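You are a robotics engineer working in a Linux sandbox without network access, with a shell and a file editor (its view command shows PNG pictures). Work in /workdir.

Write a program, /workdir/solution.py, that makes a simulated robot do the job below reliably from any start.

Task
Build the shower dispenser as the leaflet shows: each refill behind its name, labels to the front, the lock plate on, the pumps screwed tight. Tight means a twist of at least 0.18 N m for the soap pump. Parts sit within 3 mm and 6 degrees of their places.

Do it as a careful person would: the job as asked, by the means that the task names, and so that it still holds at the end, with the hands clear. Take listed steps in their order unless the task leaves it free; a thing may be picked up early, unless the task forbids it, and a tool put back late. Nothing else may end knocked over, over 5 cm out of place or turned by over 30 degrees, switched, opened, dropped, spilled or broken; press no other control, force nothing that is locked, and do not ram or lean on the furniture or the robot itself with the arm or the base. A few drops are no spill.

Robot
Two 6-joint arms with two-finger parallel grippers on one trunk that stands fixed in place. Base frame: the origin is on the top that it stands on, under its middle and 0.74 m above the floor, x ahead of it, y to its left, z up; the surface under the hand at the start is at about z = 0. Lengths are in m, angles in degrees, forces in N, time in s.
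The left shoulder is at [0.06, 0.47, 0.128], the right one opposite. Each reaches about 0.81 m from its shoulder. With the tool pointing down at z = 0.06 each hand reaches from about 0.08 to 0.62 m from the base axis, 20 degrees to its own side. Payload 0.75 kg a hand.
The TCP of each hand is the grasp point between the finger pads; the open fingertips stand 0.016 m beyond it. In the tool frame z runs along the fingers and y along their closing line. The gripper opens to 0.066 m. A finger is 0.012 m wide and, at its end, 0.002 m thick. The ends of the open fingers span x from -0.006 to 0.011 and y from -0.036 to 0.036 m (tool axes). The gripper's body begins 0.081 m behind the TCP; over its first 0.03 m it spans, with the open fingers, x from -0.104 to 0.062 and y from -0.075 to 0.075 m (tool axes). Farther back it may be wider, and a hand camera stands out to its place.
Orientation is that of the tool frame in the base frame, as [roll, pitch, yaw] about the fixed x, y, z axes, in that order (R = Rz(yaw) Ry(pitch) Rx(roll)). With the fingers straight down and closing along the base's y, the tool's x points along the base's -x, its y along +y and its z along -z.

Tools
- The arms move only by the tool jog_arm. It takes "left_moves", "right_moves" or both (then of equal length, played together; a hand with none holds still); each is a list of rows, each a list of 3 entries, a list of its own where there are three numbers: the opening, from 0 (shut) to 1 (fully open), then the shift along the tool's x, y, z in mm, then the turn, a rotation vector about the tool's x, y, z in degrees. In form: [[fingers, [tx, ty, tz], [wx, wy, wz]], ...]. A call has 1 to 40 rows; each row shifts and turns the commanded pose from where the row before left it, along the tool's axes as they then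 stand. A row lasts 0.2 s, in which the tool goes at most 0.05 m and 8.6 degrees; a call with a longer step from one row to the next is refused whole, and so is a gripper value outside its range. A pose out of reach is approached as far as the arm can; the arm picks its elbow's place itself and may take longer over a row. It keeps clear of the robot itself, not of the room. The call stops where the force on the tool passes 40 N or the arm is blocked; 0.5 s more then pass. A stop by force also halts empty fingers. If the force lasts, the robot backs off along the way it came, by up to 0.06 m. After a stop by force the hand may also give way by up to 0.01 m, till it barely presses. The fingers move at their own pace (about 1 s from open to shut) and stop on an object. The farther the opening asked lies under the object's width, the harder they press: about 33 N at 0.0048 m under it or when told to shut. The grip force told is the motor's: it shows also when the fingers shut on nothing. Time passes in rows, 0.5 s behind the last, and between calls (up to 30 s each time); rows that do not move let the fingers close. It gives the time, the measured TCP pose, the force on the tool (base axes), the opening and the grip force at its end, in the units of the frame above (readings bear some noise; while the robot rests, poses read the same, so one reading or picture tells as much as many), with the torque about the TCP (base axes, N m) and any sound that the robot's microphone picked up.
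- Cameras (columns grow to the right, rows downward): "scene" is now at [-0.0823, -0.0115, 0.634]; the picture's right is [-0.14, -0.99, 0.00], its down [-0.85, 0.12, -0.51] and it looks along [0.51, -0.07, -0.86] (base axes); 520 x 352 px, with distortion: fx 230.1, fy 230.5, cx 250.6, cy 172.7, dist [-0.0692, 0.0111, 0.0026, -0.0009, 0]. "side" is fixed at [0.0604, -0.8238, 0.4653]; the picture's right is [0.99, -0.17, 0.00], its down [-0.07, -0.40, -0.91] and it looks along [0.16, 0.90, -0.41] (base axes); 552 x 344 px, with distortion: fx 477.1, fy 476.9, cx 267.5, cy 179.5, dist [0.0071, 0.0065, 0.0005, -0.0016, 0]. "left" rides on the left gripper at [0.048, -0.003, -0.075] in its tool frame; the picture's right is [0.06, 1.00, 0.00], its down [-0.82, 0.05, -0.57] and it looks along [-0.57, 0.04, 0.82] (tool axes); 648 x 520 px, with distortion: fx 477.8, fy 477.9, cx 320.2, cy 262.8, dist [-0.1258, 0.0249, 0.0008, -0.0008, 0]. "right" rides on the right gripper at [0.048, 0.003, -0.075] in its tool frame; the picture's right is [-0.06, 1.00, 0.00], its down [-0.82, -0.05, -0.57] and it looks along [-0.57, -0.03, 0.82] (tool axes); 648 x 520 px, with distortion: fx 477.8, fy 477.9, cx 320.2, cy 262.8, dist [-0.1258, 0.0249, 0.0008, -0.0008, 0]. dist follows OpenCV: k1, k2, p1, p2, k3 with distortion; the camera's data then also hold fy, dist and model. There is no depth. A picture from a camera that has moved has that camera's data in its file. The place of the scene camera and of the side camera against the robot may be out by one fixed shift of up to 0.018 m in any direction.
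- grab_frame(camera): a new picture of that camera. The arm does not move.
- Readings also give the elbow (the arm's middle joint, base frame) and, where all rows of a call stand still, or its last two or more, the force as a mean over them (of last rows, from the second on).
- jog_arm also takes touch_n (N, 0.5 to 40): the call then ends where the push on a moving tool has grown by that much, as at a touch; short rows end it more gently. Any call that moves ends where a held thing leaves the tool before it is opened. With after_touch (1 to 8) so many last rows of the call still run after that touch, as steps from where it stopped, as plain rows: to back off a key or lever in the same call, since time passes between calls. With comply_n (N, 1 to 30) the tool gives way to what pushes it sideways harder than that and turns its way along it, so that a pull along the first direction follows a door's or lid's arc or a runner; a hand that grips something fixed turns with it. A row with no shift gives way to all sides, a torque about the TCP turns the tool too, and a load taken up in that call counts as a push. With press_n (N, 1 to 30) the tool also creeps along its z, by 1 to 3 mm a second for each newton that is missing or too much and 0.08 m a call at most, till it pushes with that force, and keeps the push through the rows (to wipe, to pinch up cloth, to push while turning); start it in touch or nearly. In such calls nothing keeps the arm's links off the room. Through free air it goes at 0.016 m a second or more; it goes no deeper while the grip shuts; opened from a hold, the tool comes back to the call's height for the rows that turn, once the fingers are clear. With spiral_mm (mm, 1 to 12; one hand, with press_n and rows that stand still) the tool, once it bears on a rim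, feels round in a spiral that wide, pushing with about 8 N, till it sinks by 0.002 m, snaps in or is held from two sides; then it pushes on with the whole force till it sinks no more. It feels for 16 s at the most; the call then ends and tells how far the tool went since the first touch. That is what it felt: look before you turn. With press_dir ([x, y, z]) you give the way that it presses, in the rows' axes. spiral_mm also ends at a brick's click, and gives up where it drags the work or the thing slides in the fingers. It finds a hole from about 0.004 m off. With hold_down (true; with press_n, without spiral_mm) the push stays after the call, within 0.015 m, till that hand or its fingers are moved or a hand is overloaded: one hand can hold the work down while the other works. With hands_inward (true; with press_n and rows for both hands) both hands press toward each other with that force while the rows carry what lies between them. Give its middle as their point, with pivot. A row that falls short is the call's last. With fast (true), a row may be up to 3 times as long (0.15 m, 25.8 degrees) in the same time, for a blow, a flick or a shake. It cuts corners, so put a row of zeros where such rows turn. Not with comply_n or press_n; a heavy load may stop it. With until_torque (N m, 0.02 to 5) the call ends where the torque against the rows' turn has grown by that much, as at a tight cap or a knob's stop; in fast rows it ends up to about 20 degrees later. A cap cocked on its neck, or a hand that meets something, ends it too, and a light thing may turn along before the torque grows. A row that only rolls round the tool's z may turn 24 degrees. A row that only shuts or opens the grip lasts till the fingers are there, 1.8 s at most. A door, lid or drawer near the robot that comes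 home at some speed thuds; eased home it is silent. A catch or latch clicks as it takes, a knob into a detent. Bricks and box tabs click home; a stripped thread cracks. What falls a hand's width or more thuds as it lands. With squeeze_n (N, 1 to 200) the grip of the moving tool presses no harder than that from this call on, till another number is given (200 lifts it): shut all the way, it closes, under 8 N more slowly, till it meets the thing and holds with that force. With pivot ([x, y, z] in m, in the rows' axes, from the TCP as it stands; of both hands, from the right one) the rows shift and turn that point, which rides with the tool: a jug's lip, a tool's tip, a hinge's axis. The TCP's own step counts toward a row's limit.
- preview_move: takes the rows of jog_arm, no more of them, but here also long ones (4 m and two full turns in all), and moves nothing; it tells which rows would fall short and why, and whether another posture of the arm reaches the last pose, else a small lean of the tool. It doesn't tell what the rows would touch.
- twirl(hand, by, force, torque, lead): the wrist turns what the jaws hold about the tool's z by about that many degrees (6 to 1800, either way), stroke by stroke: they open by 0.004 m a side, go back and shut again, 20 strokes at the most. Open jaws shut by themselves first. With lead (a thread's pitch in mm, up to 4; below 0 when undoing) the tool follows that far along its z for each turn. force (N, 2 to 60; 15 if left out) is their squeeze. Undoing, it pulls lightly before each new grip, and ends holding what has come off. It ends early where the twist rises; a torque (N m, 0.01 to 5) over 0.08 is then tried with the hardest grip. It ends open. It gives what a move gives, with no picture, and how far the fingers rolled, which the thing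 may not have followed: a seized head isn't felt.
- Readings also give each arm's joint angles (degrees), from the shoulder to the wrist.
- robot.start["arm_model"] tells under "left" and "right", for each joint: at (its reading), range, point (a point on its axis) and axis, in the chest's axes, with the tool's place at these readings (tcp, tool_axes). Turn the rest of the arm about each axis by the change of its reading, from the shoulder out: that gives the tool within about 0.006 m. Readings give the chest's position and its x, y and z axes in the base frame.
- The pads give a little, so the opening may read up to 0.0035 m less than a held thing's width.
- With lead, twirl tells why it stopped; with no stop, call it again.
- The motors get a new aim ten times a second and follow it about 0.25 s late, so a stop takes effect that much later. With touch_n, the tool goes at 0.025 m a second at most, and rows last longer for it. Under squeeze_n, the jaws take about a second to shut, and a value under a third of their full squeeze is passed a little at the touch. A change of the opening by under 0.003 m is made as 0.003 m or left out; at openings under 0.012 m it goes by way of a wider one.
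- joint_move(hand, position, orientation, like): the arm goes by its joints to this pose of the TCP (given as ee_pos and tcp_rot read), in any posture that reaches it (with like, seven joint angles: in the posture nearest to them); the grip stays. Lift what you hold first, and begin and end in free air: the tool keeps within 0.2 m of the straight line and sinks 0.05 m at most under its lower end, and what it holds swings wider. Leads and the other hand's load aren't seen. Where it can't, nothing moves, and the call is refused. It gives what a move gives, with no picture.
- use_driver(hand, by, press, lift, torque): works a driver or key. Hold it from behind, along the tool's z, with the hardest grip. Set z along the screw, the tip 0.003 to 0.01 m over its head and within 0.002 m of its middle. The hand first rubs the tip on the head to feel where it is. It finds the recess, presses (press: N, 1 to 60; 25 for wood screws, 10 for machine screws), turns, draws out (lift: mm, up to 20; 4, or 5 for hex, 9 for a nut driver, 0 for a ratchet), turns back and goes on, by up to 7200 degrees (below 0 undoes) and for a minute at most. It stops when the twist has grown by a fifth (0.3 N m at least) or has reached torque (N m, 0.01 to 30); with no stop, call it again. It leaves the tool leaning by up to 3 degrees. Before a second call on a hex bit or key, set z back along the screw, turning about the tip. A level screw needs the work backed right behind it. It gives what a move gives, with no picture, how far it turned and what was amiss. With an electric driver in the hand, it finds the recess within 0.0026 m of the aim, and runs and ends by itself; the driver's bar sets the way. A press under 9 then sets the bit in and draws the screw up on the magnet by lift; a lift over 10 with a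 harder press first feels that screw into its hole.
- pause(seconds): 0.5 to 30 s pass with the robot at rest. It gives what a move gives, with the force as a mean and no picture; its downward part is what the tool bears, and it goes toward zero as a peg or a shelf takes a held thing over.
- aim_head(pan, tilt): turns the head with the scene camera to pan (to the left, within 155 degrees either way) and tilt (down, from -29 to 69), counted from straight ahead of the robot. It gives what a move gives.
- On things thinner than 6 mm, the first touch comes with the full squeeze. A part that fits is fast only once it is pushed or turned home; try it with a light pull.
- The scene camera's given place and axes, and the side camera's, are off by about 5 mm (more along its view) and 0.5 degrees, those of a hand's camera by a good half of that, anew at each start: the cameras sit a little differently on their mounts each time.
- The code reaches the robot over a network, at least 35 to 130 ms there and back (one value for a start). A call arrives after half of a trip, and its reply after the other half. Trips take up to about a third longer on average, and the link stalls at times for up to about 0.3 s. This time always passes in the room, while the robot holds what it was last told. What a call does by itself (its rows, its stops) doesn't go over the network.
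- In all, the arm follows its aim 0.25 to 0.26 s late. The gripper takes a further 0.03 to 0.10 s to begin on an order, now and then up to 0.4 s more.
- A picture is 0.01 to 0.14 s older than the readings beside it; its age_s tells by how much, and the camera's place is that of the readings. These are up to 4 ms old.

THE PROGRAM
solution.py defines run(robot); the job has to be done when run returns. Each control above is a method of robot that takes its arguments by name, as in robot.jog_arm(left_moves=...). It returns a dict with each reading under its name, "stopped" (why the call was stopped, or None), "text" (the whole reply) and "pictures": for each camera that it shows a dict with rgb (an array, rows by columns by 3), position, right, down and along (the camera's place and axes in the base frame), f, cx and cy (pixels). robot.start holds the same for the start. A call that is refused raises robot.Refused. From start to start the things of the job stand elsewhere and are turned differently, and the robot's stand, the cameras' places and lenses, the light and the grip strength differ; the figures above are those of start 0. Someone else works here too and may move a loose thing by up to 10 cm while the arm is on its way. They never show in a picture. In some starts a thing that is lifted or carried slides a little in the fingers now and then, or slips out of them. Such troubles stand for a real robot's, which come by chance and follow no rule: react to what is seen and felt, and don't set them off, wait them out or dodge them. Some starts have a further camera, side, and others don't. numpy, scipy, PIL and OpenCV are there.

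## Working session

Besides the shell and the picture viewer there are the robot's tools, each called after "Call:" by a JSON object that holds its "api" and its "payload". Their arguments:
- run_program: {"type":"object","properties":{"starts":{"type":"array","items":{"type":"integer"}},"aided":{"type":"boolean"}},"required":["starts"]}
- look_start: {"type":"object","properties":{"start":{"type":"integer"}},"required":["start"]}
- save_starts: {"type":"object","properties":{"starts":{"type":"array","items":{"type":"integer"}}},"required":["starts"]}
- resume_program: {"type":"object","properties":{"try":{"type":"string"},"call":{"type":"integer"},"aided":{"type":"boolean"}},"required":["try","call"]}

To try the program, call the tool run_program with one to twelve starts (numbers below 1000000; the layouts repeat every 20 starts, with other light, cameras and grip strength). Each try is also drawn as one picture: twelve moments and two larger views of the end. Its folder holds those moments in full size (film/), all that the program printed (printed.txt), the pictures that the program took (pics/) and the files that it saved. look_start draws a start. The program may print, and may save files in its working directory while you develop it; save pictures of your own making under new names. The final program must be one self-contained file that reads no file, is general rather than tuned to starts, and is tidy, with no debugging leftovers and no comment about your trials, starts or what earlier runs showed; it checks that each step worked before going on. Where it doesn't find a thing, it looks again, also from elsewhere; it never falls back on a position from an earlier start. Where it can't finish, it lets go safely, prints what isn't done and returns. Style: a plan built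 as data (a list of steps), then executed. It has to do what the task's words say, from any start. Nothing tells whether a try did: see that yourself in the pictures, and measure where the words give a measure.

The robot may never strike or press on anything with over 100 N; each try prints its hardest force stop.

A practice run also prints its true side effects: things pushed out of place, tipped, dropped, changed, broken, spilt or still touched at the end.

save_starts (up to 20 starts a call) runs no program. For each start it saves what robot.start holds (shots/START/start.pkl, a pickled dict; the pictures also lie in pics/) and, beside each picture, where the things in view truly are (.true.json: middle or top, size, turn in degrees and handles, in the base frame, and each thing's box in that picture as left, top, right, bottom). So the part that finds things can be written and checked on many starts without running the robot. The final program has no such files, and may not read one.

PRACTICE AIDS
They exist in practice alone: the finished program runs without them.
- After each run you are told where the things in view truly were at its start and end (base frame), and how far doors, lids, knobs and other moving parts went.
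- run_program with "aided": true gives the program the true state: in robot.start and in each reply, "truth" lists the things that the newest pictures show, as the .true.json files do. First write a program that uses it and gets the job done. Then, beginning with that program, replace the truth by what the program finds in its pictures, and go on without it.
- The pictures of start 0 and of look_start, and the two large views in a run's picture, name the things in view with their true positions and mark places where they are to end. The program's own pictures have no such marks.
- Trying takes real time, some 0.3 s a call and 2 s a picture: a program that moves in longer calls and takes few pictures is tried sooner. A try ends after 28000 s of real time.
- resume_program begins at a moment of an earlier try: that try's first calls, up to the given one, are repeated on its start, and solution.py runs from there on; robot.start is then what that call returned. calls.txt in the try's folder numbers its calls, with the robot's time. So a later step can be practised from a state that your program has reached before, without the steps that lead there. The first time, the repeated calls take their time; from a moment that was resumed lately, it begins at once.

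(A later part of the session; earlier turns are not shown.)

```bash
cd /workdir && cat src/c_vision.py src/d_world.py
```

```text
# ---------------------------------------------------------------- matching shapes in pictures

FLATNESS = np.diag(spread(0.2, 0.2, 0.2, 0.15, 0.15, 0.15) ** 2)
TILE = 0.14
TILES = list(itertools.product(np.arange(-0.06, 0.66, TILE), np.arange(-0.49, 0.5, TILE)))


def picture_pose(picture):
    axes = np.array([picture["right"], picture["down"], picture["along"]], float).T
    u, _, vt = np.linalg.svd(axes)
    return pose(picture["position"], u @ vt)


def thinned(edges, count):
    some = np.unique(np.linspace(0, len(edges["points"]) - 1, count).astype(int))
    return {key: value[some] for key, value in edges.items()}


def hits(offset, strength, width):
    """For each edge point, from 0 to 1, how well the picture has an edge there."""
    return np.minimum(2 * strength, 1) * np.exp(-(offset / width) ** 2)


def best_fit(fits):
    return max(filter(None, fits), key=lambda fit: fit["score"], default=None)


def hue_of(light):
    """The shares of red and green in most of the light."""
    light = np.median(light, axis=(0, 1))
    return light[:2] / light.sum()


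def ink_in(light):
    """How much darker than their ground the darkest strokes in a patch are."""
    grey = light.mean(2)
    return 1 - np.percentile(cv2.GaussianBlur(grey, (0, 0), 1) / cv2.GaussianBlur(grey, (0, 0), 5), 4)


class View:
    """One picture, with its lens and the frame of its camera."""

    def __init__(self, picture, camera):
        rgb = np.asarray(picture["rgb"], np.float32)
        self.camera = camera
        self.colour = cv2.GaussianBlur(rgb, (0, 0), 1.2)
        self.light = cv2.GaussianBlur((rgb / 255) ** 2.2, (0, 0), 0.7)
        self.focal = np.float32([picture["f"], picture.get("fy", picture["f"])])
        self.centre = np.float32([picture["cx"], picture["cy"]])
        self.lens = np.float32(picture.get("dist", np.zeros(5)))
        self.free = np.zeros(rgb.shape[:2], np.uint8)
        self.free[4:-4, 4:-4] = 1

    def pixels(self, points):
        """Where points given in the camera's frame show."""
        x, y = (points[..., i] / np.maximum(points[..., 2], 1e-3) for i in (0, 1))
        k1, k2, p1, p2 = self.lens[:4]
        r2 = np.minimum(x * x + y * y, 2.2)
        gain = 1 + k1 * r2 + k2 * r2 * r2
        return np.stack([x * gain + 2 * p1 * x * y + p2 * (r2 + 2 * x * x),
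                         y * gain + 2 * p2 * x * y + p1 * (r2 + 2 * y * y)], -1) * self.focal + self.centre

    @staticmethod
    def read(image, pixels):
        """The image's values at a table of pixels."""
        return cv2.remap(image, pixels.astype(np.float32), None, cv2.INTER_LINEAR, borderMode=cv2.BORDER_REPLICATE)

    def cover(self, points, margin):
        """Leaves out of the picture the hull of these points (in the camera's frame)."""
        hull = cv2.convexHull(np.clip(self.pixels(points), -5000, 5000).round().astype(np.int32))
        cv2.fillConvexPoly(self.free, hull, 0)
        cv2.polylines(self.free, [hull], True, 0, 2 * margin)

    def cover_fingers(self, opening):
        for hull, sign in itertools.product(FINGER_HULLS, (-1, 1)):
            corners = (hull + opening / 2 * Y) * (1, sign, 1)
            points = np.linspace(corners[:, None], corners[None], 6).reshape(-1, 3)
            self.cover(apply(inv(self.camera.local), points), 6)

    def cover_balls(self, balls):
        """Leaves out of the picture these balls (in the base frame)."""
        centres = apply(inv(self.camera.pose()), balls[:, :3])
        for centre, pixel, radius in zip(centres, self.pixels(centres), balls[:, 3]):
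            if centre[2] > 0.05:
                size = self.focal[0] * (radius + 0.012) / centre[2]
                cv2.circle(self.free, np.clip(pixel, -5000, 5000).astype(int).tolist(), int(size), 0, -1)

    def without(self, things):
        """The same picture with these things left out."""
        view = copy.copy(self)
        view.free = self.free.copy()
        for thing in things:
            for corners in apply(inv(self.camera.pose()) @ thing.pose(), thing.shape.corners()):
                if (corners[:, 2] > 0.02).all():
                    view.cover(corners, 1)
        return view

    def shows(self, points, others):
        """Which points (in the camera's frame) are in the picture, with none of the others before them."""
        column, row = np.clip(self.pixels(points).round(), 0, np.subtract(self.free.shape[::-1], 1)).astype(int).T
        keep = (points[:, 2] > 0.02) & (self.free[row, column] > 0)
        for other, to_other in others:
            keep[keep] = ~other.hides(apply(to_other, points[keep]), to_other[:3, 3])
        return keep

    def outline(self, shape, T, others=None):
        """The edge points that show when shape has the pose T in the camera's frame.

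        Without others, only the shape itself hides any, and the picture has no bounds.
        """
        eye = inv(T)[:3, 3]
        edges = shape.edges(eye)
        keep = edges["shows"]
        if others is not None:
            keep &= self.shows(apply(T, edges["probe"]), others)
        keep[keep] = ~shape.hides(edges["probe"][keep], eye)
        edges = {key: value[keep] for key, value in edges.items()}
        edges["pixels"] = self.pixels(apply(T, edges["points"]))

        def slope(direction):
            return (self.pixels(apply(T, edges["points"] + 1e-5 * direction)) - edges["pixels"]) / 1e-5

        edges["tangent"] = unit(slope(edges["along"]))
        normal = edges["tangent"][:, ::-1] * (-1, 1)
        edges["normal"] = normal * np.where(dot(normal, slope(edges["out"])) < 0, -1, 1)[:, None]
        shift = np.stack([dot(slope(axis), edges["normal"]) for axis in (X, Y, Z)], 1)
        edges["jacobian"] = np.c_[shift, np.cross(edges["points"], shift)]
        return edges

    @staticmethod
    def contrast(inside, outside, tint):
        """How strongly the colour steps, in the expected way where there is one."""
        step = inside - outside
        size = np.where(tint.any(-1), np.maximum(dot(step, tint), 0), 0.8 * np.sqrt(dot(step, step)))
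        return size / np.sqrt(((inside + outside).mean(-1) / 2 + 20) / 100)

    def match(self, edges, reach, width):
        """For each edge point: the offset to the picture's edge along its normal, and that edge's strength."""
        steps = np.arange(-reach - 1, reach + 1.01, 0.5)
        line = edges["pixels"][:, None] + steps[:, None] * edges["normal"][:, None]
        light = sum(self.read(self.light, line + k * edges["tangent"][:, None]) for k in (-2, 0, 2)) / 3
        colour = 255 * light ** (1 / 2.2)
        size = self.contrast(colour[:, :-4], colour[:, 4:], edges["tint"][:, None])
        steps, rows = steps[2:-2], np.arange(len(line))
        peak = (size > np.roll(size, 1, 1)) & (size >= np.roll(size, -1, 1)) & (size > 4)
        peak[:, [0, -1]] = False
        strength = peak * size ** 2 / (size ** 2 + 100) * np.sqrt(size / (size.max(1, keepdims=True) + 1e-6))
        best = (strength / (1 + (steps / width) ** 2)).argmax(1)

        def summit(curve, i):
            a, b, c = (curve[rows, np.clip(i + k, 0, len(steps) - 1)] for k in (-1, 0, 1))
            return steps[i] + np.clip(0.25 * (a - c) / np.minimum(a - 2 * b + c, -1e-9), -0.3, 0.3), b >= np.maximum(a, c)

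        steepness = np.linalg.norm(light[:, :-4] - light[:, 4:], axis=2)
        near = abs(np.arange(len(steps)) - best[:, None]) <= 2
        exact, is_summit = summit(steepness, (steepness * near).argmax(1))
        return np.where(is_summit, exact, summit(size, best)[0]), strength[rows, best]

    def agreement(self, edges, points, gap):
        """For each row of places (in the camera's frame) for the edge points, how well the picture agrees."""
        pixels = self.pixels(points.astype(np.float32))
        sides = (self.read(self.colour, pixels + k * gap * edges["normal"]) for k in (-1, 1))
        size = self.contrast(*sides, edges["tint"].astype(np.float32))
        return (size / (size + 20) * self.read(self.free, pixels)) @ edges["weight"] / edges["weight"].sum()

    def search(self, edges, T, doubt):
        """A few motions within the doubt (a covariance) that bring the edges onto the picture's."""
        rng = np.random.default_rng(0)
        some = thinned(edges, 120)
        root = np.linalg.cholesky(doubt)
        sway = np.percentile(np.linalg.norm(edges["jacobian"] @ root, axis=1), 80)
        best = np.zeros((1, 6))
        for scatter, gap in ((1.4, np.clip(sway / 3, 2, 14)), (0.4, np.clip(sway / 6, 2, 7)), (0.15, 3), (0.06, 2)):
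            draws = np.r_[best, best[rng.integers(len(best), size=1500)] + scatter * rng.normal(size=(1500, 6))]
            motion = (draws @ root.T)[:, None]
            swing = np.cross(motion[..., 3:], some["points"])
            points = some["points"] + motion[..., :3] + swing + np.cross(motion[..., 3:], swing) / 2
            best = draws[np.argsort(0.002 * dot(draws, draws) - self.agreement(some, apply(T, points), gap))[:30]]
        chosen = []
        for motion in best @ root.T:
            if all(abs(edges["jacobian"] @ (motion - other)).mean() > 2 for other in chosen):
                chosen.append(motion)
        return chosen[:2]

    def refine(self, shape, T, doubt, others, motion):
        prior = np.linalg.inv(doubt)
        for reach, width in ((8, 4), (6, 2.5), (4, 1.5), (3, 1), (3, 1)):
            edges = self.outline(shape, T @ exp(motion), others)
            if len(edges["points"]) < 12:
                return None
            offset, strength = self.match(edges, reach, width)
            weighted = edges["jacobian"].T * edges["weight"] * strength / (width ** 2 + offset ** 2)
            information = weighted @ edges["jacobian"]
            change = np.linalg.solve(information + prior, weighted @ offset - prior @ motion)
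            motion = log(exp(motion) @ exp(change))
        found = hits(offset, strength, 1.3)
        return {"pose": T @ exp(motion), "edges": edges, "count": len(found),
                "information": information, "slope": weighted @ offset - information @ change,
                "score": found @ edges["weight"] / edges["weight"].sum() - 0.003 * motion @ prior @ motion}

    def spin(self, shape, T, others):
        """The pose T turned about its z till most of the outline is found."""
        def found(P):
            edges = self.outline(shape, P, others)
            return (hits(*self.match(edges, 4, 2), 2) - 0.3).sum() if len(edges["points"]) else 0

        return max((T @ turned(Z * turn * DEG) for turn in range(-90, 91, 5)), key=found)

    def fit(self, shape, T, doubt, others=(), guesses=()):
        """The best fit of shape near the pose T in the camera's frame; None if too little of it shows."""
        edges = self.outline(shape, T, others)
        if len(edges["points"]) < 20:
            return None
        starts = [np.zeros(6), *guesses]
        if np.percentile(dot(edges["jacobian"] @ doubt, edges["jacobian"]), 80) > 2.5 ** 2:
            starts += self.search(edges, T, doubt)
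        best = best_fit(self.refine(shape, T, doubt, others, motion) for motion in starts)
        if best and doubt[5, 5] > (15 * DEG) ** 2:
            motion = log(inv(T) @ self.spin(shape, best["pose"], others))
            best = best_fit([best, self.refine(shape, T, doubt, others, motion)])
        return best

    def share(self, shape, fit):
        """How much of the shape's outline a fit could see."""
        return fit["count"] / len(self.outline(shape, fit["pose"])["points"])

    def scan(self, shape, attitudes, step, tiles=TILES, ground=None):
        """Poses of shape in these attitudes, a grid step apart, from the one that agrees best downward.

        With a ground, each pose is lifted till it rests on that.
        """
        to_camera = inv(self.camera.pose())
        ticks = np.arange(-TILE / 2, TILE / 2, step) + step / 2
        shifts = np.array(list(itertools.product(ticks, ticks, [0])))
        found = []
        for x, y in tiles:
            spots = apply(to_camera, shifts + (x, y, 0))
            if not self.shows(spots, ()).any():
                continue
            gap = np.clip(step * self.focal[0] / spots[:, 2].mean(), 2, 14)
            for attitude in attitudes:
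                T = pose((x, y, 0)) @ attitude
                edges = self.outline(shape, to_camera @ T)
                if len(edges["points"]) >= 20:
                    edges = thinned(edges, 48)
                    if ground:
                        shifts[:, 2] = ground.lift(apply(T, edges["points"]) + shifts[:, None] * (1, 1, 0))
                    points = apply(to_camera @ T, edges["points"]) + (shifts @ to_camera[:3, :3].T)[:, None]
                    scores = self.agreement(edges, points, gap)
                    found += [(scores[i], pose(shifts[i]) @ T) for i in np.argsort(-scores)[:2]]
        chosen = []
        for _, T in sorted(found, key=lambda entry: -entry[0])[:300]:
            if all(np.linalg.norm(log(inv(other) @ T) * (1, 1, 1, 0.05, 0.05, 0.05)) > 0.025 for other in chosen):
                chosen.append(T)
                yield T

    def inside(self, edges):
        """The light from just inside the edges."""
        return self.read(self.light, (edges["pixels"] - 3 * edges["normal"])[None])

    def patch(self, T, field, others):
        """The light from a field that faces -y in the frame T (in the camera's); None if too little shows."""
        xs, zs = (np.arange(-size, size + 0.1, 0.5) for size in field["half"])
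        points = apply(T, MM * np.stack(np.broadcast_arrays(xs, -field["out"], field["height"] + zs[:, None]), -1))
        probes = points[::4].reshape(-1, 3) - 2 * MM * T[:3, 1]
        columns = self.shows(probes, others).reshape(-1, len(xs)).all(0)
        if dot(T[:3, 1], unit(probes.mean(0))) > 0.35 and columns.mean() >= field["least"]:
            return self.read(self.light, self.pixels(points[:, columns]))
        return None


# ---------------------------------------------------------------- what is known of the room

PLAY = spread(0.4, 0.4, 0.4, 0.1, 0.1, 0.06)
EXACT = np.full(6, 1e-6)
PAD = np.array([0.002, 0, 0.008])


class Frame:
    """An uncertain pose relative to a parent frame (the table if there is none)."""

    def __init__(self, world, parent, local, sigma):
        self.world, self.prior = world, (local, sigma)
        self.index = world.enrol(self)
        self.seat(parent, local, sigma)

    def seat(self, parent, local, sigma):
        """Gives the frame a new place, unrelated to what was known of it."""
        self.parent, self.local = parent, local
        self.world.covariance[self.index, :] = self.world.covariance[:, self.index] = 0
        self.loosen(sigma)

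    def reset(self):
        self.seat(self.parent, *self.prior)

    def loosen(self, sigma):
        self.world.covariance[self.index, self.index] += np.diag(sigma ** 2)

    def pose(self):
        return self.parent.pose() @ self.local if self.parent else self.local

    def own_motion(self):
        return adjoint(self.pose())

    def jacobian(self):
        """How the frame moves with each unknown of the world."""
        J = self.parent.jacobian() if self.parent else np.zeros((6, len(self.world.covariance)))
        J[:, self.index] = self.own_motion()
        return J

    def correct(self, change):
        self.local = self.local @ exp(change)

    def root(self):
        return self.parent.root() if self.parent else self

    def rides_on(self, frame):
        return self is frame or (self.parent is not None and self.parent.rides_on(frame))


class Joints(Frame):
    """The end of an arm; its unknowns are the offsets of the joints' readings."""

    def __init__(self, world, side):
        self.side, self.offsets, self.angles = side, np.zeros(6), np.zeros(6)
        foot = Frame(world, None, pose(SHOULDER[side]), spread(5, 5, 3, 0.4, 0.4, 0.1))
        super().__init__(world, foot, np.eye(4), DEG * np.array([0.7, 0.6, 0.6, 2.5, 2.5, 2.5]))

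    def reset(self):
        super().reset()
        self.offsets = np.zeros(6)

    def footing(self):
        return self.parent.pose() @ pose(-SHOULDER[self.side])

    def pose_at(self, angles):
        return self.footing() @ forward(self.side, angles + self.offsets)

    def pose(self):
        return self.pose_at(self.angles)

    def angles_for(self, T):
        """The readings at which the tool truly has the pose T."""
        return inverse(self.side, inv(self.footing()) @ T) - self.offsets

    def own_motion(self):
        _, axes, points = chain(self.side, self.angles + self.offsets)
        return adjoint(self.footing()) @ np.c_[np.cross(points, axes), axes].T

    def correct(self, change):
        self.offsets = self.offsets + change


@dataclass(eq=False)
class Place:
    """Where a thing rests: on what, how, how deep it sits in it, and how surely it takes that pose."""
    parent: Frame | None
    local: np.ndarray
    sigma: np.ndarray
    depth: float = 0
    cost: float = 0

    def pose(self):
        return self.parent.pose() @ self.local if self.parent else self.local


class Thing(Frame):
    """A thing in the room."""

    def __init__(self, world, name, kind, shape):
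        self.name, self.kind, self.shape = name, kind, shape
        self.place, self.strayed = None, False
        super().__init__(world, None, np.eye(4), EXACT)

    def put(self, place):
        self.place = place
        self.seat(place.parent, place.local, place.sigma)

    def lose(self):
        self.local, self.place, self.parent = self.pose(), None, None
        self.strayed = self.kind in CARRIED_BALLS

    def reset(self):
        if self.kind not in ("fixture", "wall") and not self.parent:
            self.place = None

    def held(self):
        return self.parent is not None and not isinstance(self.parent, Thing)

    def play(self, sigma):
        """The covariance of doubts along the table's axes; in a hand, along the tool's and about the pads."""
        return doubt_from(inv(self.local) @ pose(PAD), sigma) if self.held() else level_doubt(self.pose(), sigma)

    def loosen(self, sigma):
        self.world.covariance[self.index, self.index] += self.play(sigma)

    def slides(self):
        """Motions by which a held thing may have slid between the pads."""
        down = -unit(self.parent.pose()[2, :3] * (1, 0, 1))
        return [log(inv(self.local) @ pose(slide * MM * down) @ about(PAD, Y * turn * DEG) @ self.local)
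                for slide in range(-3, 19, 3) for turn in range(-8, 9, 4)]

    def middle(self):
        return apply(self.pose(), self.shape.centre())


def doubt_from(T, sigma):
    """The covariance of doubts along the axes of T, in the frame that T is given in."""
    return adjoint(T) * sigma ** 2 @ adjoint(T).T


def level_doubt(T, sigma):
    """The covariance, in the frame T, of doubts along the table's axes."""
    return doubt_from(pose(R=T[:3, :3].T), sigma)


class World:
    """A Kalman filter over the errors of arms and cameras and the poses of the things."""

    def __init__(self):
        self.frames, self.covariance = [], np.zeros((0, 0))

    def enrol(self, frame):
        self.frames.append(frame)
        self.covariance = np.pad(self.covariance, (0, 6))
        return slice(len(self.covariance) - 6, len(self.covariance))

    def state(self):
        return self.covariance.copy(), [vars(frame).copy() for frame in self.frames]

    def restore(self, state):
        self.covariance = state[0].copy()
        for frame, values in zip(self.frames, state[1]):
            vars(frame).update(values)

    def things(self):
        return [frame for frame in self.frames if isinstance(frame, Thing) and frame.place]

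    @staticmethod
    def relation(frame, camera):
        """The frame's pose as the camera sees it, and how that changes with the unknowns."""
        T = frame.pose()
        return inv(camera.pose()) @ T, adjoint(inv(T)) @ (frame.jacobian() - camera.jacobian())

    def doubt(self, frame, camera):
        J = self.relation(frame, camera)[1]
        return J @ self.covariance @ J.T + FLATNESS

    def vagueness(self, place, thing):
        """How unsure it is where a place is, as seen from a thing: the largest level deviation."""
        A = adjoint(inv(place.local))[:2]
        return np.sqrt(np.linalg.eigvalsh(A @ self.doubt(place.parent, thing) @ A.T)[-1])

    def screens(self, view, thing, T=None):
        """The other things, each with the way from the camera's frame to its own, were the thing at T."""
        eye = view.camera.pose()
        moved = eye if T is None else thing.pose() @ inv(T) @ eye
        return [(other.shape, inv(other.pose()) @ (moved if other.rides_on(thing) else eye))
                for other in self.things() if other is not thing and other.kind != "wall"]

    def fit(self, view, thing, extra=np.zeros(6), guesses=()):
        return view.fit(thing.shape, self.relation(thing, view.camera)[0],
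                        self.doubt(thing, view.camera) + thing.play(extra), self.screens(view, thing), guesses)

    def learn(self, frame, camera, fit):
        """Takes a fit of the frame's shape into the filter."""
        H, done = fit["information"], np.zeros(len(self.covariance))
        for _ in range(3):
            T, J = self.relation(frame, camera)
            cross = self.covariance @ J.T
            gain = cross @ np.linalg.inv(np.eye(6) + H @ (J @ cross + FLATNESS))
            change = gain @ (fit["slope"] + H @ (log(inv(T) @ fit["pose"]) + J @ done)) - done
            for other in self.frames:
                other.correct(change[other.index])
            done += change
        self.covariance -= gain @ H @ cross.T
        self.covariance = (self.covariance + self.covariance.T) / 2
```

```bash
cd /workdir && cat src/e_room.py src/f_plan.py
```

```text
# ---------------------------------------------------------------- the things of the job and their places

ON_TABLE = spread(3, 3, 0.2, 0.1, 0.1, 2)
ON_REST = spread(3, 3, 2, 2, 2, 2)
ASKEW = spread(5, 5, 8, 8, 8, 8)
LYING = turned(X * np.pi / 2)
COLLAR = 0.087
REST_HEIGHT = 0.016
LOOSE_PUMP = 0.038
INKED = 0.12


def spun(T, turn, step):
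    """A pose turned about the vertical, step by step, through that many degrees."""
    return [turned(Z * angle * DEG) @ T for angle in range(0, turn, step)]


def tumbled(thing, rng):
    """Attitudes, at random, in which a fallen thing may lean on others."""
    count, most = {"bottle": (900, 120), "plate": (1800, 55), "pump": (1500, 130)}[thing.kind]
    return [turned(Z * yaw) @ turned(X * tilt) @ turned(Z * roll) @ pose(-thing.shape.centre())
            for yaw, tilt, roll in DEG * rng.uniform(0, (360, most, 360), (count, 3))]


LAID = {"bottle": [pose(0.0239 * Z) @ LYING @ T for T in spun(pose(-0.05 * Z), 360, 90)],
        "plate": [np.eye(4)],
        "pump": [pose(0.0154 * Z) @ LYING @ turned(Z * roll * DEG) @ pose(-COLLAR * Z) for roll in (-67, 67)]}
# The ways in which a thing lies on the table: its attitudes, the grid step to try them at, and their doubt.
RESTS = {
    "leaflet": [(spun(turned(Z * -135 * DEG) @ turned(X * -30 * DEG), 90, 4), 0.012, spread(3, 3, 2, 1, 1, 2))],
    "holder": [(spun(np.eye(4), 180, 5), 0.01, ON_TABLE)],
    "stand": [(spun(np.eye(4), 180, 9), 0.01, ON_TABLE)],
    "bottle": [(spun(np.eye(4), 90, 18), 0.008, ON_TABLE),
               (spun(LAID["bottle"][0], 360, 12), 0.008, spread(3, 3, 2, 2, 2, 3))],
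    "plate": [(spun(pose(height * Z), 180, 5), 0.008, ON_REST) for height in (REST_HEIGHT, 0)],
    "pump": [(spun(T, 360, 12), 0.006, spread(3, 3, 3, 6, 6, 6)) for T in LAID["pump"]],
}
SOUGHT = {"lock plate": plate_shape(CREAM), "pump": pump_shape(DARK),
          **{name: bottle_shape(refill["tint"]) for name, refill in REFILLS.items()}}


class Ground:
    """The heights of the table and of the things on it."""
    CELL, CORNER = 0.003, np.array([-0.3, -0.75])

    def __init__(self, things):
        self.heights = np.zeros((500, 400), np.float32)
        solids = [corners for thing in things for corners in apply(thing.pose(), thing.shape.corners())]
        for corners in sorted(solids, key=lambda corners: corners[:, 2].max()):
            cv2.fillConvexPoly(self.heights, cv2.convexHull(self.cells(corners)), corners[:, 2].max())
        self.heights = cv2.erode(self.heights, np.ones((3, 3)))

    def cells(self, points):
        return np.clip((points[..., :2] - self.CORNER) / self.CELL, 0, (399, 499)).astype(np.int32)

    def lift(self, points):
        """How far each row of points has to rise to rest on the ground."""
        cells = self.cells(points)
        return (self.heights[cells[..., 1], cells[..., 0]] - points[..., 2]).max(-1)


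class Room(World):
    """All things, and the places that they can take."""

    def __init__(self):
        super().__init__()
        for kind, table in (("fixture", FIXTURES), ("wall", WALLS)):
            for name, (position, shape) in table.items():
                Thing(self, name, kind, shape).put(Place(None, pose(position), EXACT))
        self.leaflet = Thing(self, "leaflet", "leaflet", leaflet_shape())
        self.holder = Thing(self, "holder", "holder", holder_shape())
        self.stand = Thing(self, "pump stand", "stand", stand_shape())
        self.bottles = [Thing(self, name, "bottle", bottle_shape()) for name in REFILLS]
        self.plate = Thing(self, "lock plate", "plate", plate_shape())
        self.pumps = [Thing(self, "pump", "pump", pump_shape()) for _ in REFILLS]
        self.plate_rest = Thing(self, "plate rest", "fixture", PLATE_REST)
        self.parts = [self.leaflet, self.holder, self.stand, *self.bottles, self.plate, *self.pumps]
        self.front = None
        self.pocket_of = {}
        self.ink = {bottle: {} for bottle in self.bottles}

    def note_found(self, thing):
        """A bottle that is found anew may show any face."""
        if thing.kind == "bottle":
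            self.ink[thing] = {}
        self.note_rest()

    def note_rest(self):
        """A plate that lies level a little above the table lies on its rest."""
        T = self.plate.pose()
        if self.plate.place and self.plate.place.parent is None and T[2, 2] > 0.998 and 0.008 < T[2, 3] < 0.025:
            self.plate_rest.put(Place(None, pose((*T[:2, 3], REST_HEIGHT)) @ turned(Z * heading(T)), EXACT))

    def redraw_holder(self):
        """Fits the holder's shape to what is known of its front and to what stands in it."""
        filled = [PITCH * round(bottle.local[0, 3] / MM / PITCH) for bottle in self.bottles
                  if bottle.parent is self.holder]
        self.holder.shape = holder_shape([] if self.front is None else [-np.cos(self.front)], filled)

    def label_turn(self, bottle):
        """The turn from a bottle's -y face to the one with its label; None while that isn't known."""
        ink = {face: np.median(readings) for face, readings in self.ink[bottle].items()}
        inked = [face for face in ink if ink[face] > INKED]
        unread = [face for face in range(4) if face not in ink]
        if inked or len(unread) == 1:
            return np.pi / 2 * (max(inked, key=ink.get) if inked else unread[0])
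        return None

    def pocket(self, x, turn):
        return Place(self.holder, pose(MM * np.array([x, 0, POCKET_FLOOR])) @ turned(Z * turn),
                     spread(1, 1, 2, 1, 1, 1.5), 0.026)

    def own_pocket(self, bottle):
        return self.pocket(self.pocket_of[bottle.name], self.front - self.label_turn(bottle))

    def plate_seat(self, turn):
        return Place(self.holder, pose(POST_SHOULDER * MM * Z) @ turned(Z * turn), spread(1, 1, 3, 1, 1, 1), 0.024)

    def neck(self, bottle, turn, cost=0):
        """The place of a loose pump on a bottle, its spout turned that far from the front."""
        turn += self.front - heading(bottle.local)
        return Place(bottle, pose(LOOSE_PUMP * Z) @ turned(Z * turn), spread(1, 1, 3, 1.5, 1.5, 5), 0.081, cost)

    def stand_holes(self, pump):
        """The free holes of the stand, each with several ways for the spout to point."""
        taken = [other.local[1, 3] for other in self.pumps if other is not pump and other.parent is self.stand]
        return [Place(self.stand, pose((0, y * MM, 0.012)) @ turned(Z * turn * DEG), spread(2, 2, 1, 2, 2, 12), 0.062)
                for y in STAND_HOLES if all(abs(y * MM - other) > 0.03 for other in taken)
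                for turn in range(0, 360, 30)]

    def pump_on(self, bottle):
        return next((pump for pump in self.pumps if pump.parent is bottle), None)

    def pinned(self, thing):
        """Whether a part that was put on later keeps a thing in the holder."""
        over = {"bottle": self.plate.parent is self.holder, "plate": any(map(self.pump_on, self.bottles))}
        return thing.parent is self.holder and over[thing.kind]

    def sockets(self, thing):
        """The places on other things in which a thing may be found."""
        places = []
        if thing.kind == "pump" and self.stand.place:
            places += self.stand_holes(thing)
        if self.front is not None and self.holder.place:
            if thing.kind == "pump":
                places += [self.neck(bottle, turn * DEG) for bottle in self.bottles for turn in range(0, 360, 20)
                           if bottle.parent is self.holder and self.pump_on(bottle) in (None, thing)]
            if thing.kind == "bottle":
                places += [self.pocket(x, 0) for x in POCKETS]
            if thing.kind == "plate":
                places += [self.plate_seat(0)]
        return places

    def gap(self, thing, T):
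        """How far a thing's edges, at the pose T, are from all else."""
        points = apply(T, thing.shape.table[::3, :3])
        return min(other.shape.distance(apply(inv(other.pose()), points)).min()
                   for other in self.things() if not other.rides_on(thing))

    def spots(self, thing, attitude=np.eye(4)):
        """Free places on the table for a thing in this attitude, the near and roomy ones first."""
        places = []
        for x, y in itertools.product(np.arange(0.08, 0.45, 0.04), np.arange(-0.32, 0.37, 0.04)):
            for T in pose((x, y, 0)) @ spun(attitude, 360, 45):
                gap = self.gap(thing, T)
                if gap > 0.02:
                    cost = 2 * apart(T, thing.pose())[0] + 1.5 * max(1 - gap / 0.08, 0)
                    places.append(Place(None, T, spread(3, 3, 1, 1, 1, 3), 0, cost))
        return sorted(places, key=lambda place: place.cost)

    def stops(self, thing):
        """Places at which a thing can be set down upright to be taken anew."""
        if thing.kind == "pump":
            return self.stand_holes(thing)
        rest = thing is self.plate and self.plate_rest.place
        return [Place(None, rest.local @ turned(Z * turn), ON_REST) for turn in (0, np.pi) if rest] + self.spots(thing)

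    def beds(self, thing):
        """Places at which a thing can be laid down, on the side that is lowest now."""
        return self.spots(thing, max(LAID[thing.kind], key=lambda T: dot(T[2, :3], thing.pose()[2, :3])))


# ---------------------------------------------------------------- finding grasps and routes

WIDTH = {"bottle": 0.0478, "neck": 0.0208, "plate": 0.0414, "bridge": 0.057, "pump": 0.0308, "tube": 0.006}
FINGERTIP = np.array([0.004, 0, 0.016, 1])
FINGER_END = FINGERTIP[:3] - 0.002 * Z
# Ways to grip a thing: the cost, the point (x, z) of the thing, the point of the fingers, the azimuths, the most tilt.
GRIPS = {
    "bottle": [(0, (0, 0.078), PAD, range(0, 360, 90), 130), (1.5, (0, 0.055), PAD, range(0, 360, 90), 130),
               (4, (0, 0.025), PAD, range(0, 360, 90), 140), (5, (0, 0.111), PAD, range(0, 360, 15), 130)],
    "plate": [(0, (0, 0.003), PAD - 0.005 * Z, (0, 180), 40), (1, (0, 0.006), PAD, (0, 180), 40),
              (1.5, (0, 0.0035), FINGER_END, (0, 180), 40),
              *((4 + 20 * abs(x), (x, 0.0035), FINGER_END, (0, 180), 50) for x in np.linspace(-0.12, 0.12, 6)),
              *((6, (x, 0.0035), FINGER_END, (90, 270), 30) for x in (-0.04, 0.04))],
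    "pump": [(0, (0, COLLAR), PAD, range(0, 360, 15), 130),
             *((cost, (0, z), PAD, range(0, 360, 15), 140) for cost, z in ((4, 0.063), (5, 0.038), (6, 0.012)))],
}
AWKWARD = 4
SPARE = 0.018
HOVER = 0.014
WRIST_REACH = 0.592
STROKE_STEP = 7.5


def link_balls(side, q):
    """Balls along the upper arm, round its cranked end and along the forearm."""
    _, axes, (shoulder, _, elbow, wrist, _, _) = chain(side, q)
    corner = shoulder + rot(axes[1] * q[1]) @ (UPPER_ARM[2] * Z)
    centres = np.r_[np.linspace(shoulder, corner, 9)[4:], np.linspace(elbow, wrist, 9)]
    return np.c_[centres, np.full(len(centres), 0.034)]


def moved_balls(T, balls):
    return np.c_[apply(T, balls[:, :3]), balls[:, 3]]


def arm_balls(side, poses, opening, carried=None):
    """For each pose of the tool, balls that fill the arm and what it carries (a thing and its pose in the hand)."""
    hand = np.r_[finger_balls(opening), HAND_BALLS]
    if carried:
        hand = np.r_[hand, moved_balls(carried[1], CARRIED_BALLS[carried[0].kind])]
    return np.array([np.r_[moved_balls(T, hand), link_balls(side, inverse(side, T))] for T in poses])


def clearance(arm, poses, opening, carried=None, ignore=()):
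    """For each pose of the tool, the least gap between the arm with what it carries and the room."""
    balls = arm_balls(arm.side, poses, opening, carried)
    points, radii = balls[..., :3], balls[..., 3]
    gaps = np.minimum(points[..., 2] - radii, 0.08)
    for thing in arm.world.things():
        if thing not in ignore and not thing.rides_on(arm.tool) and not (carried and thing is carried[0]):
            local = apply(inv(thing.pose()), points)
            near = thing.shape.near(local, 0.08)
            if near.any():
                gaps[near] = np.minimum(gaps[near], thing.shape.distance(local[near]) - radii[near])
    return gaps.min(1)


def joint_room(arm, poses, limits=JOINT_RANGE):
    return min(room_in_joints(arm.joints.angles_for(T), limits) for T in poses)


def sweep(side, start, goal, turns=0):
    """Poses from start to goal: the wrist swings round the shoulder, the tool turns about the vertical."""
    ends = []
    for T in (start, goal):
        x, y, z = T[:3, 3] - WRIST_TO_TCP * T[:3, 2] - SHOULDER[side]
        ends.append(np.array([np.arctan2(y, x), np.hypot(x, y), z]))
    yaw = heading(goal[:3, :3] @ start[:3, :3].T)
    lean = rotvec(rot(-Z * yaw) @ goal[:3, :3] @ start[:3, :3].T)
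    yaw += 2 * np.pi * turns
    way = ends[1] - ends[0]
    length = np.linalg.norm(way * (max(ends[0][1], ends[1][1]) + 0.1, 1, 1))
    count = int(max(length / 0.025, np.hypot(yaw, 1.5 * np.linalg.norm(lean)) / (7 * DEG))) + 1
    poses = []
    for share in np.arange(1, count + 1) / count:
        azimuth, out, height = ends[0] + share * way
        R = rot(Z * yaw * share) @ rot(lean * share) @ start[:3, :3]
        wrist = SHOULDER[side] + (out * np.cos(azimuth), out * np.sin(azimuth), height)
        poses.append(pose(wrist + WRIST_TO_TCP * R[:, 2], R))
    return poses


def overhead(side, T, height, swing=0):
    """The pose T brought up to a height, swung round the shoulder and drawn in where it is out of reach."""
    T = raised(T, max(height - T[2, 3], 0))
    wrist = T[:3, 3] - WRIST_TO_TCP * T[:3, 2] - SHOULDER[side]
    out = min(np.hypot(*wrist[:2]), np.sqrt(max(WRIST_REACH ** 2 - wrist[2] ** 2, 0.04)))
    shift = rot(Z * swing) @ unit(wrist * (1, 1, 0)) * out - wrist * (1, 1, 0)
    return pose(shift) @ T


def backed(arm, T, distance=0.05):
    """The tool drawn back along its axis, and leant toward the shoulder where that is out of reach."""
    T = T @ pose(-distance * Z)
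    axis = np.cross(Z, unit((SHOULDER[arm.side] - T[:3, 3]) * (1, 1, 0)))
    leans = [about(apply(T, PAD), axis * lean * DEG) @ T for lean in range(0, 9, 2)]
    return next((lean for lean in leans if arm.joints.angles_for(lean)[2] > 31 * DEG), leans[-1])


def route(arm, start, goal, opening, carried=None, height=0, margins=(0.025, 0.012, 0.004)):
    """Legs of joint angles that lead from start to goal, at least that high and clear of everything, or None."""
    if joint_room(arm, [goal], JOINT_STOPS) < 0:
        return None
    ends, routes = clearance(arm, [start, goal], opening, carried), []
    for swing, rise in itertools.product((0, 0.15, -0.15), (None, 0, 0.04, 0.08, 0.12, 0.17)):
        stops = [start, goal]
        if rise is not None:
            level = max(start[2, 3], goal[2, 3], height) + rise
            stops[1:1] = [overhead(arm.side, start, level), overhead(arm.side, goal, level, swing)]
        elif swing or min(start[2, 3], goal[2, 3]) < height:
            continue
        for turns in (0, 1, -1):
            legs = [sweep(arm.side, a, b, turns * (i == len(stops) // 2 - 1))
                    for i, (a, b) in enumerate(itertools.pairwise(stops))]
            angles = np.array([arm.joints.angles_for(T) for T in sum(legs, [start])])
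            if room_in_joints(angles) > -20 * DEG and abs(np.diff(angles, axis=0)).max() < 30 * DEG:
                break
        else:
            continue
        angles = np.clip(angles[1:], *JOINT_STOPS.T)
        legs = np.split(angles, np.cumsum([len(leg) for leg in legs[:-1]], dtype=int))
        poses = [arm.joints.pose_at(q) for q in angles]
        gaps = clearance(arm, poses, opening, carried)
        eased = [np.linalg.norm([T[:3, 3] - end[:3, 3] for T in poses], axis=1) * 0.2 + gap - 0.002
                 for end, gap in zip((start, goal), ends)]
        margin = np.where(gaps < np.minimum(*eased), gaps, np.inf).min()
        if margin >= margins[0]:
            return legs
        routes.append((margin, (gaps < margins[1]).sum(), legs))
    roomy = [legs for least in margins for margin, _, legs in routes if margin >= least]
    narrow = [legs for _, legs in cheapest(entry[1:] for entry in routes if entry[0] > min(ends) - 0.002)]
    return next(iter(roomy + narrow), None)


def grasp_at(point, azimuth, tilt, pad=PAD):
    """The tool's pose that has the pads on a point, turned about z and tilted about the closing line."""
    return pose(point) @ turned(Z * azimuth * DEG) @ DOWN @ turned(Y * tilt * DEG) @ pose(-pad)


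def clears_spout(grasp):
    fingers = np.vstack([finger_balls(WIDTH["pump"] + more) for more in (0, SPARE / 2, SPARE)])
    return (SPOUT.distance(apply(grasp, fingers[:, :3])) - fingers[:, 3]).min() > 0.005


def width_at(thing, grasp):
    """How wide a thing is where it is gripped; a plate's bridge lies between two of its holes."""
    height = grasp[2, :3] @ PAD + grasp[2, 3]
    part = {"bottle": height > 0.1 and "neck", "plate": abs(grasp[0, 1]) > 0.7 and "bridge",
            "pump": height < 0.072 and "tube"}[thing.kind]
    return WIDTH[part or thing.kind]


@functools.cache
def grasps(kind):
    """The tool's possible poses in a thing's frame, each after its cost."""
    choices = [(cost, grasp_at((x, 0, z), azimuth, tilt, pad)) for cost, (x, z), pad, azimuths, most in GRIPS[kind]
               for azimuth in azimuths for tilt in range(-most, most + 1, 10)
               if cost < AWKWARD or kind == "plate" or abs(tilt) > 30]
    return [(cost, grasp) for cost, grasp in choices if kind != "pump" or clears_spout(grasp)]


def shortfall(value, ample):
    return max(1 - value / ample, 0) ** 2


def holds(choices, thing, T, depth):
    """Those choices (cost, arm, grasp) by which a thing at the pose T can be taken or set down."""
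    for cost, arm, grasp in choices:
        P, opening = T @ grasp, width_at(thing, grasp) + SPARE
        lean, lowest_tip = np.arccos(max(min(-P[2, 2], 1), -1)), P[2] @ FINGERTIP - abs(P[2, 1]) * opening / 2
        if lean < 65 * DEG and lowest_tip > -0.003 and joint_room(arm, [P]) > 2 * DEG:
            poses = [P, raised(P, depth + HOVER), backed(arm, P, 0.025), backed(arm, P)]
            room = joint_room(arm, poses)
            gap = clearance(arm, poses, opening, ignore=(thing,)).min() if room > 2 * DEG else -1
            if gap > -0.004:
                yield cost + lean ** 2 + shortfall(room, 20 * DEG) + shortfall(gap, 0.008), arm, grasp


def plan_move(arms, thing, places, stops=()):
    """The cost, arm, grasp and place of the best move to one of the places; None if there is none.

    With stops, the move leads to one of them from which a second move gets to one of the places;
    only such a first move may use an awkward grasp.
    """
    choices = [(cost + 0.2 * arm.parked, arm, grasp) for arm in arms for cost, grasp in grasps(thing.kind)]
    handy = [choice for choice in choices if choice[0] < AWKWARD]
    holder = next((arm for arm in arms if thing.parent is arm.tool), None)
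    taken = ([(0, holder, inv(thing.local))] if holder
             else cheapest(holds(choices if stops else handy, thing, thing.pose(), thing.place.depth)))

    def moves_to(goals, among, count=None):
        found = ((cost + place.cost, arm, grasp, place) for place in goals
                 for cost, arm, grasp in holds(among, thing, place.pose(), place.depth))
        return cheapest(itertools.islice(found, count))

    moves = [] if stops else moves_to(places, taken)
    if stops and taken:
        given = cheapest(move[:3] for choice in handy for move in moves_to(places, [choice], 1))
        for stop in stops[:400]:
            second = moves_to([stop], given, 6)[:1] if places else [(0,)]
            moves += [(move[0] + then[0], *move[1:]) for then in second for move in moves_to([stop], taken, 8)[:2]]
            if len(moves) >= 30:
                break
    for cost, arm, grasp, place in cheapest(moves, 25):
        lifted = arm.pose() if holder else raised(thing.pose() @ grasp, thing.place.depth + HOVER)
        hover = raised(place.pose() @ grasp, place.depth + HOVER)
        if route(arm, lifted, hover, width_at(thing, grasp), (thing, inv(grasp))):
            return cost, arm, grasp, place
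    return None


def upright_at(pump):
    """The frame that stands upright under a pump's collar and is turned as the pump is."""
    return pose(apply(pump.pose(), COLLAR * Z) - COLLAR * Z) @ turned(Z * heading(pump.pose()))


def plan_stroke(arms, pump, wanted, slip=0):
    """The arm, the grasp and the degrees of the best clockwise stroke; the fingers may slip by so much."""
    T, count, strokes = upright_at(pump), int(360 / STROKE_STEP), []
    for arm, tilt in itertools.product(arms, range(-40, 41, 10)):
        ring = [grasp_at(COLLAR * Z, -i * STROKE_STEP, tilt) for i in range(count)]
        rooms = np.array([joint_room(arm, [T @ grasp, backed(arm, T @ grasp)]) for grasp in ring])
        fine, gaps = rooms > 3 * DEG, np.zeros(count)
        if not fine.any():
            continue
        poses = [P for grasp in itertools.compress(ring, fine) for P in (T @ grasp, backed(arm, T @ grasp, 0.025))]
        gaps[fine] = clearance(arm, poses, WIDTH["pump"] + SPARE, ignore=(pump,)).reshape(-1, 2).min(1)
        fine &= gaps > 0.002
        clear = np.array([clears_spout(grasp) for grasp in ring])
        for first in np.flatnonzero(fine):
            if np.roll(clear, -first)[:int(slip / STROKE_STEP) + 1].all():
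                steps = min(np.roll(fine, -first).argmin(), int(np.ceil(wanted / STROKE_STEP)) + 1)
                turn = min((steps - 1) * STROKE_STEP, wanted)
                strain = (shortfall(np.roll(rooms, -first)[:steps].min(), 15 * DEG)
                          + shortfall(np.roll(gaps, -first)[:steps].min(), 0.008))
                aside = abs(np.cos(first * STROKE_STEP * DEG + slip * DEG / 2))
                strokes.append((1.5 * abs(tilt) + 30 * (arm.parked + strain + aside) - turn, arm, ring[first], turn))
    return next((stroke[1:] for stroke in cheapest(strokes) if stroke[3] >= min(wanted, 30)), None)


def vantages(arm, point, facing, rng, distances=(0.19, 0.28)):
    """Poses of the tool, after their costs, whose camera looks at a point, from the side it faces if given."""
    for _ in range(500):
        lean = rot(X * rng.normal(0, 15 * DEG)) @ rot(Y * rng.uniform(-45 * DEG, 20 * DEG))
        R = rot(Z * rng.uniform(-np.pi, np.pi)) @ DOWN[:3, :3] @ lean
        sight = R @ rot(-Y * rng.uniform(17, 28 if facing is None else 40) * DEG) @ Z
        if facing is None or dot(sight, facing) < -0.5:
            T = pose(point - rng.uniform(*distances) * sight - R @ arm.camera.local[:3, 3], R)
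            angles = arm.joints.angles_for(T)
            if room_in_joints(angles) > 6 * DEG:
                way = abs(angles - arm.joints.angles).max() / np.pi + arm.parked
                yield way + (angle_between(R[:, 2], -Z) / (60 * DEG)) ** 2 + rng.uniform(0, 0.5), arm, T
```

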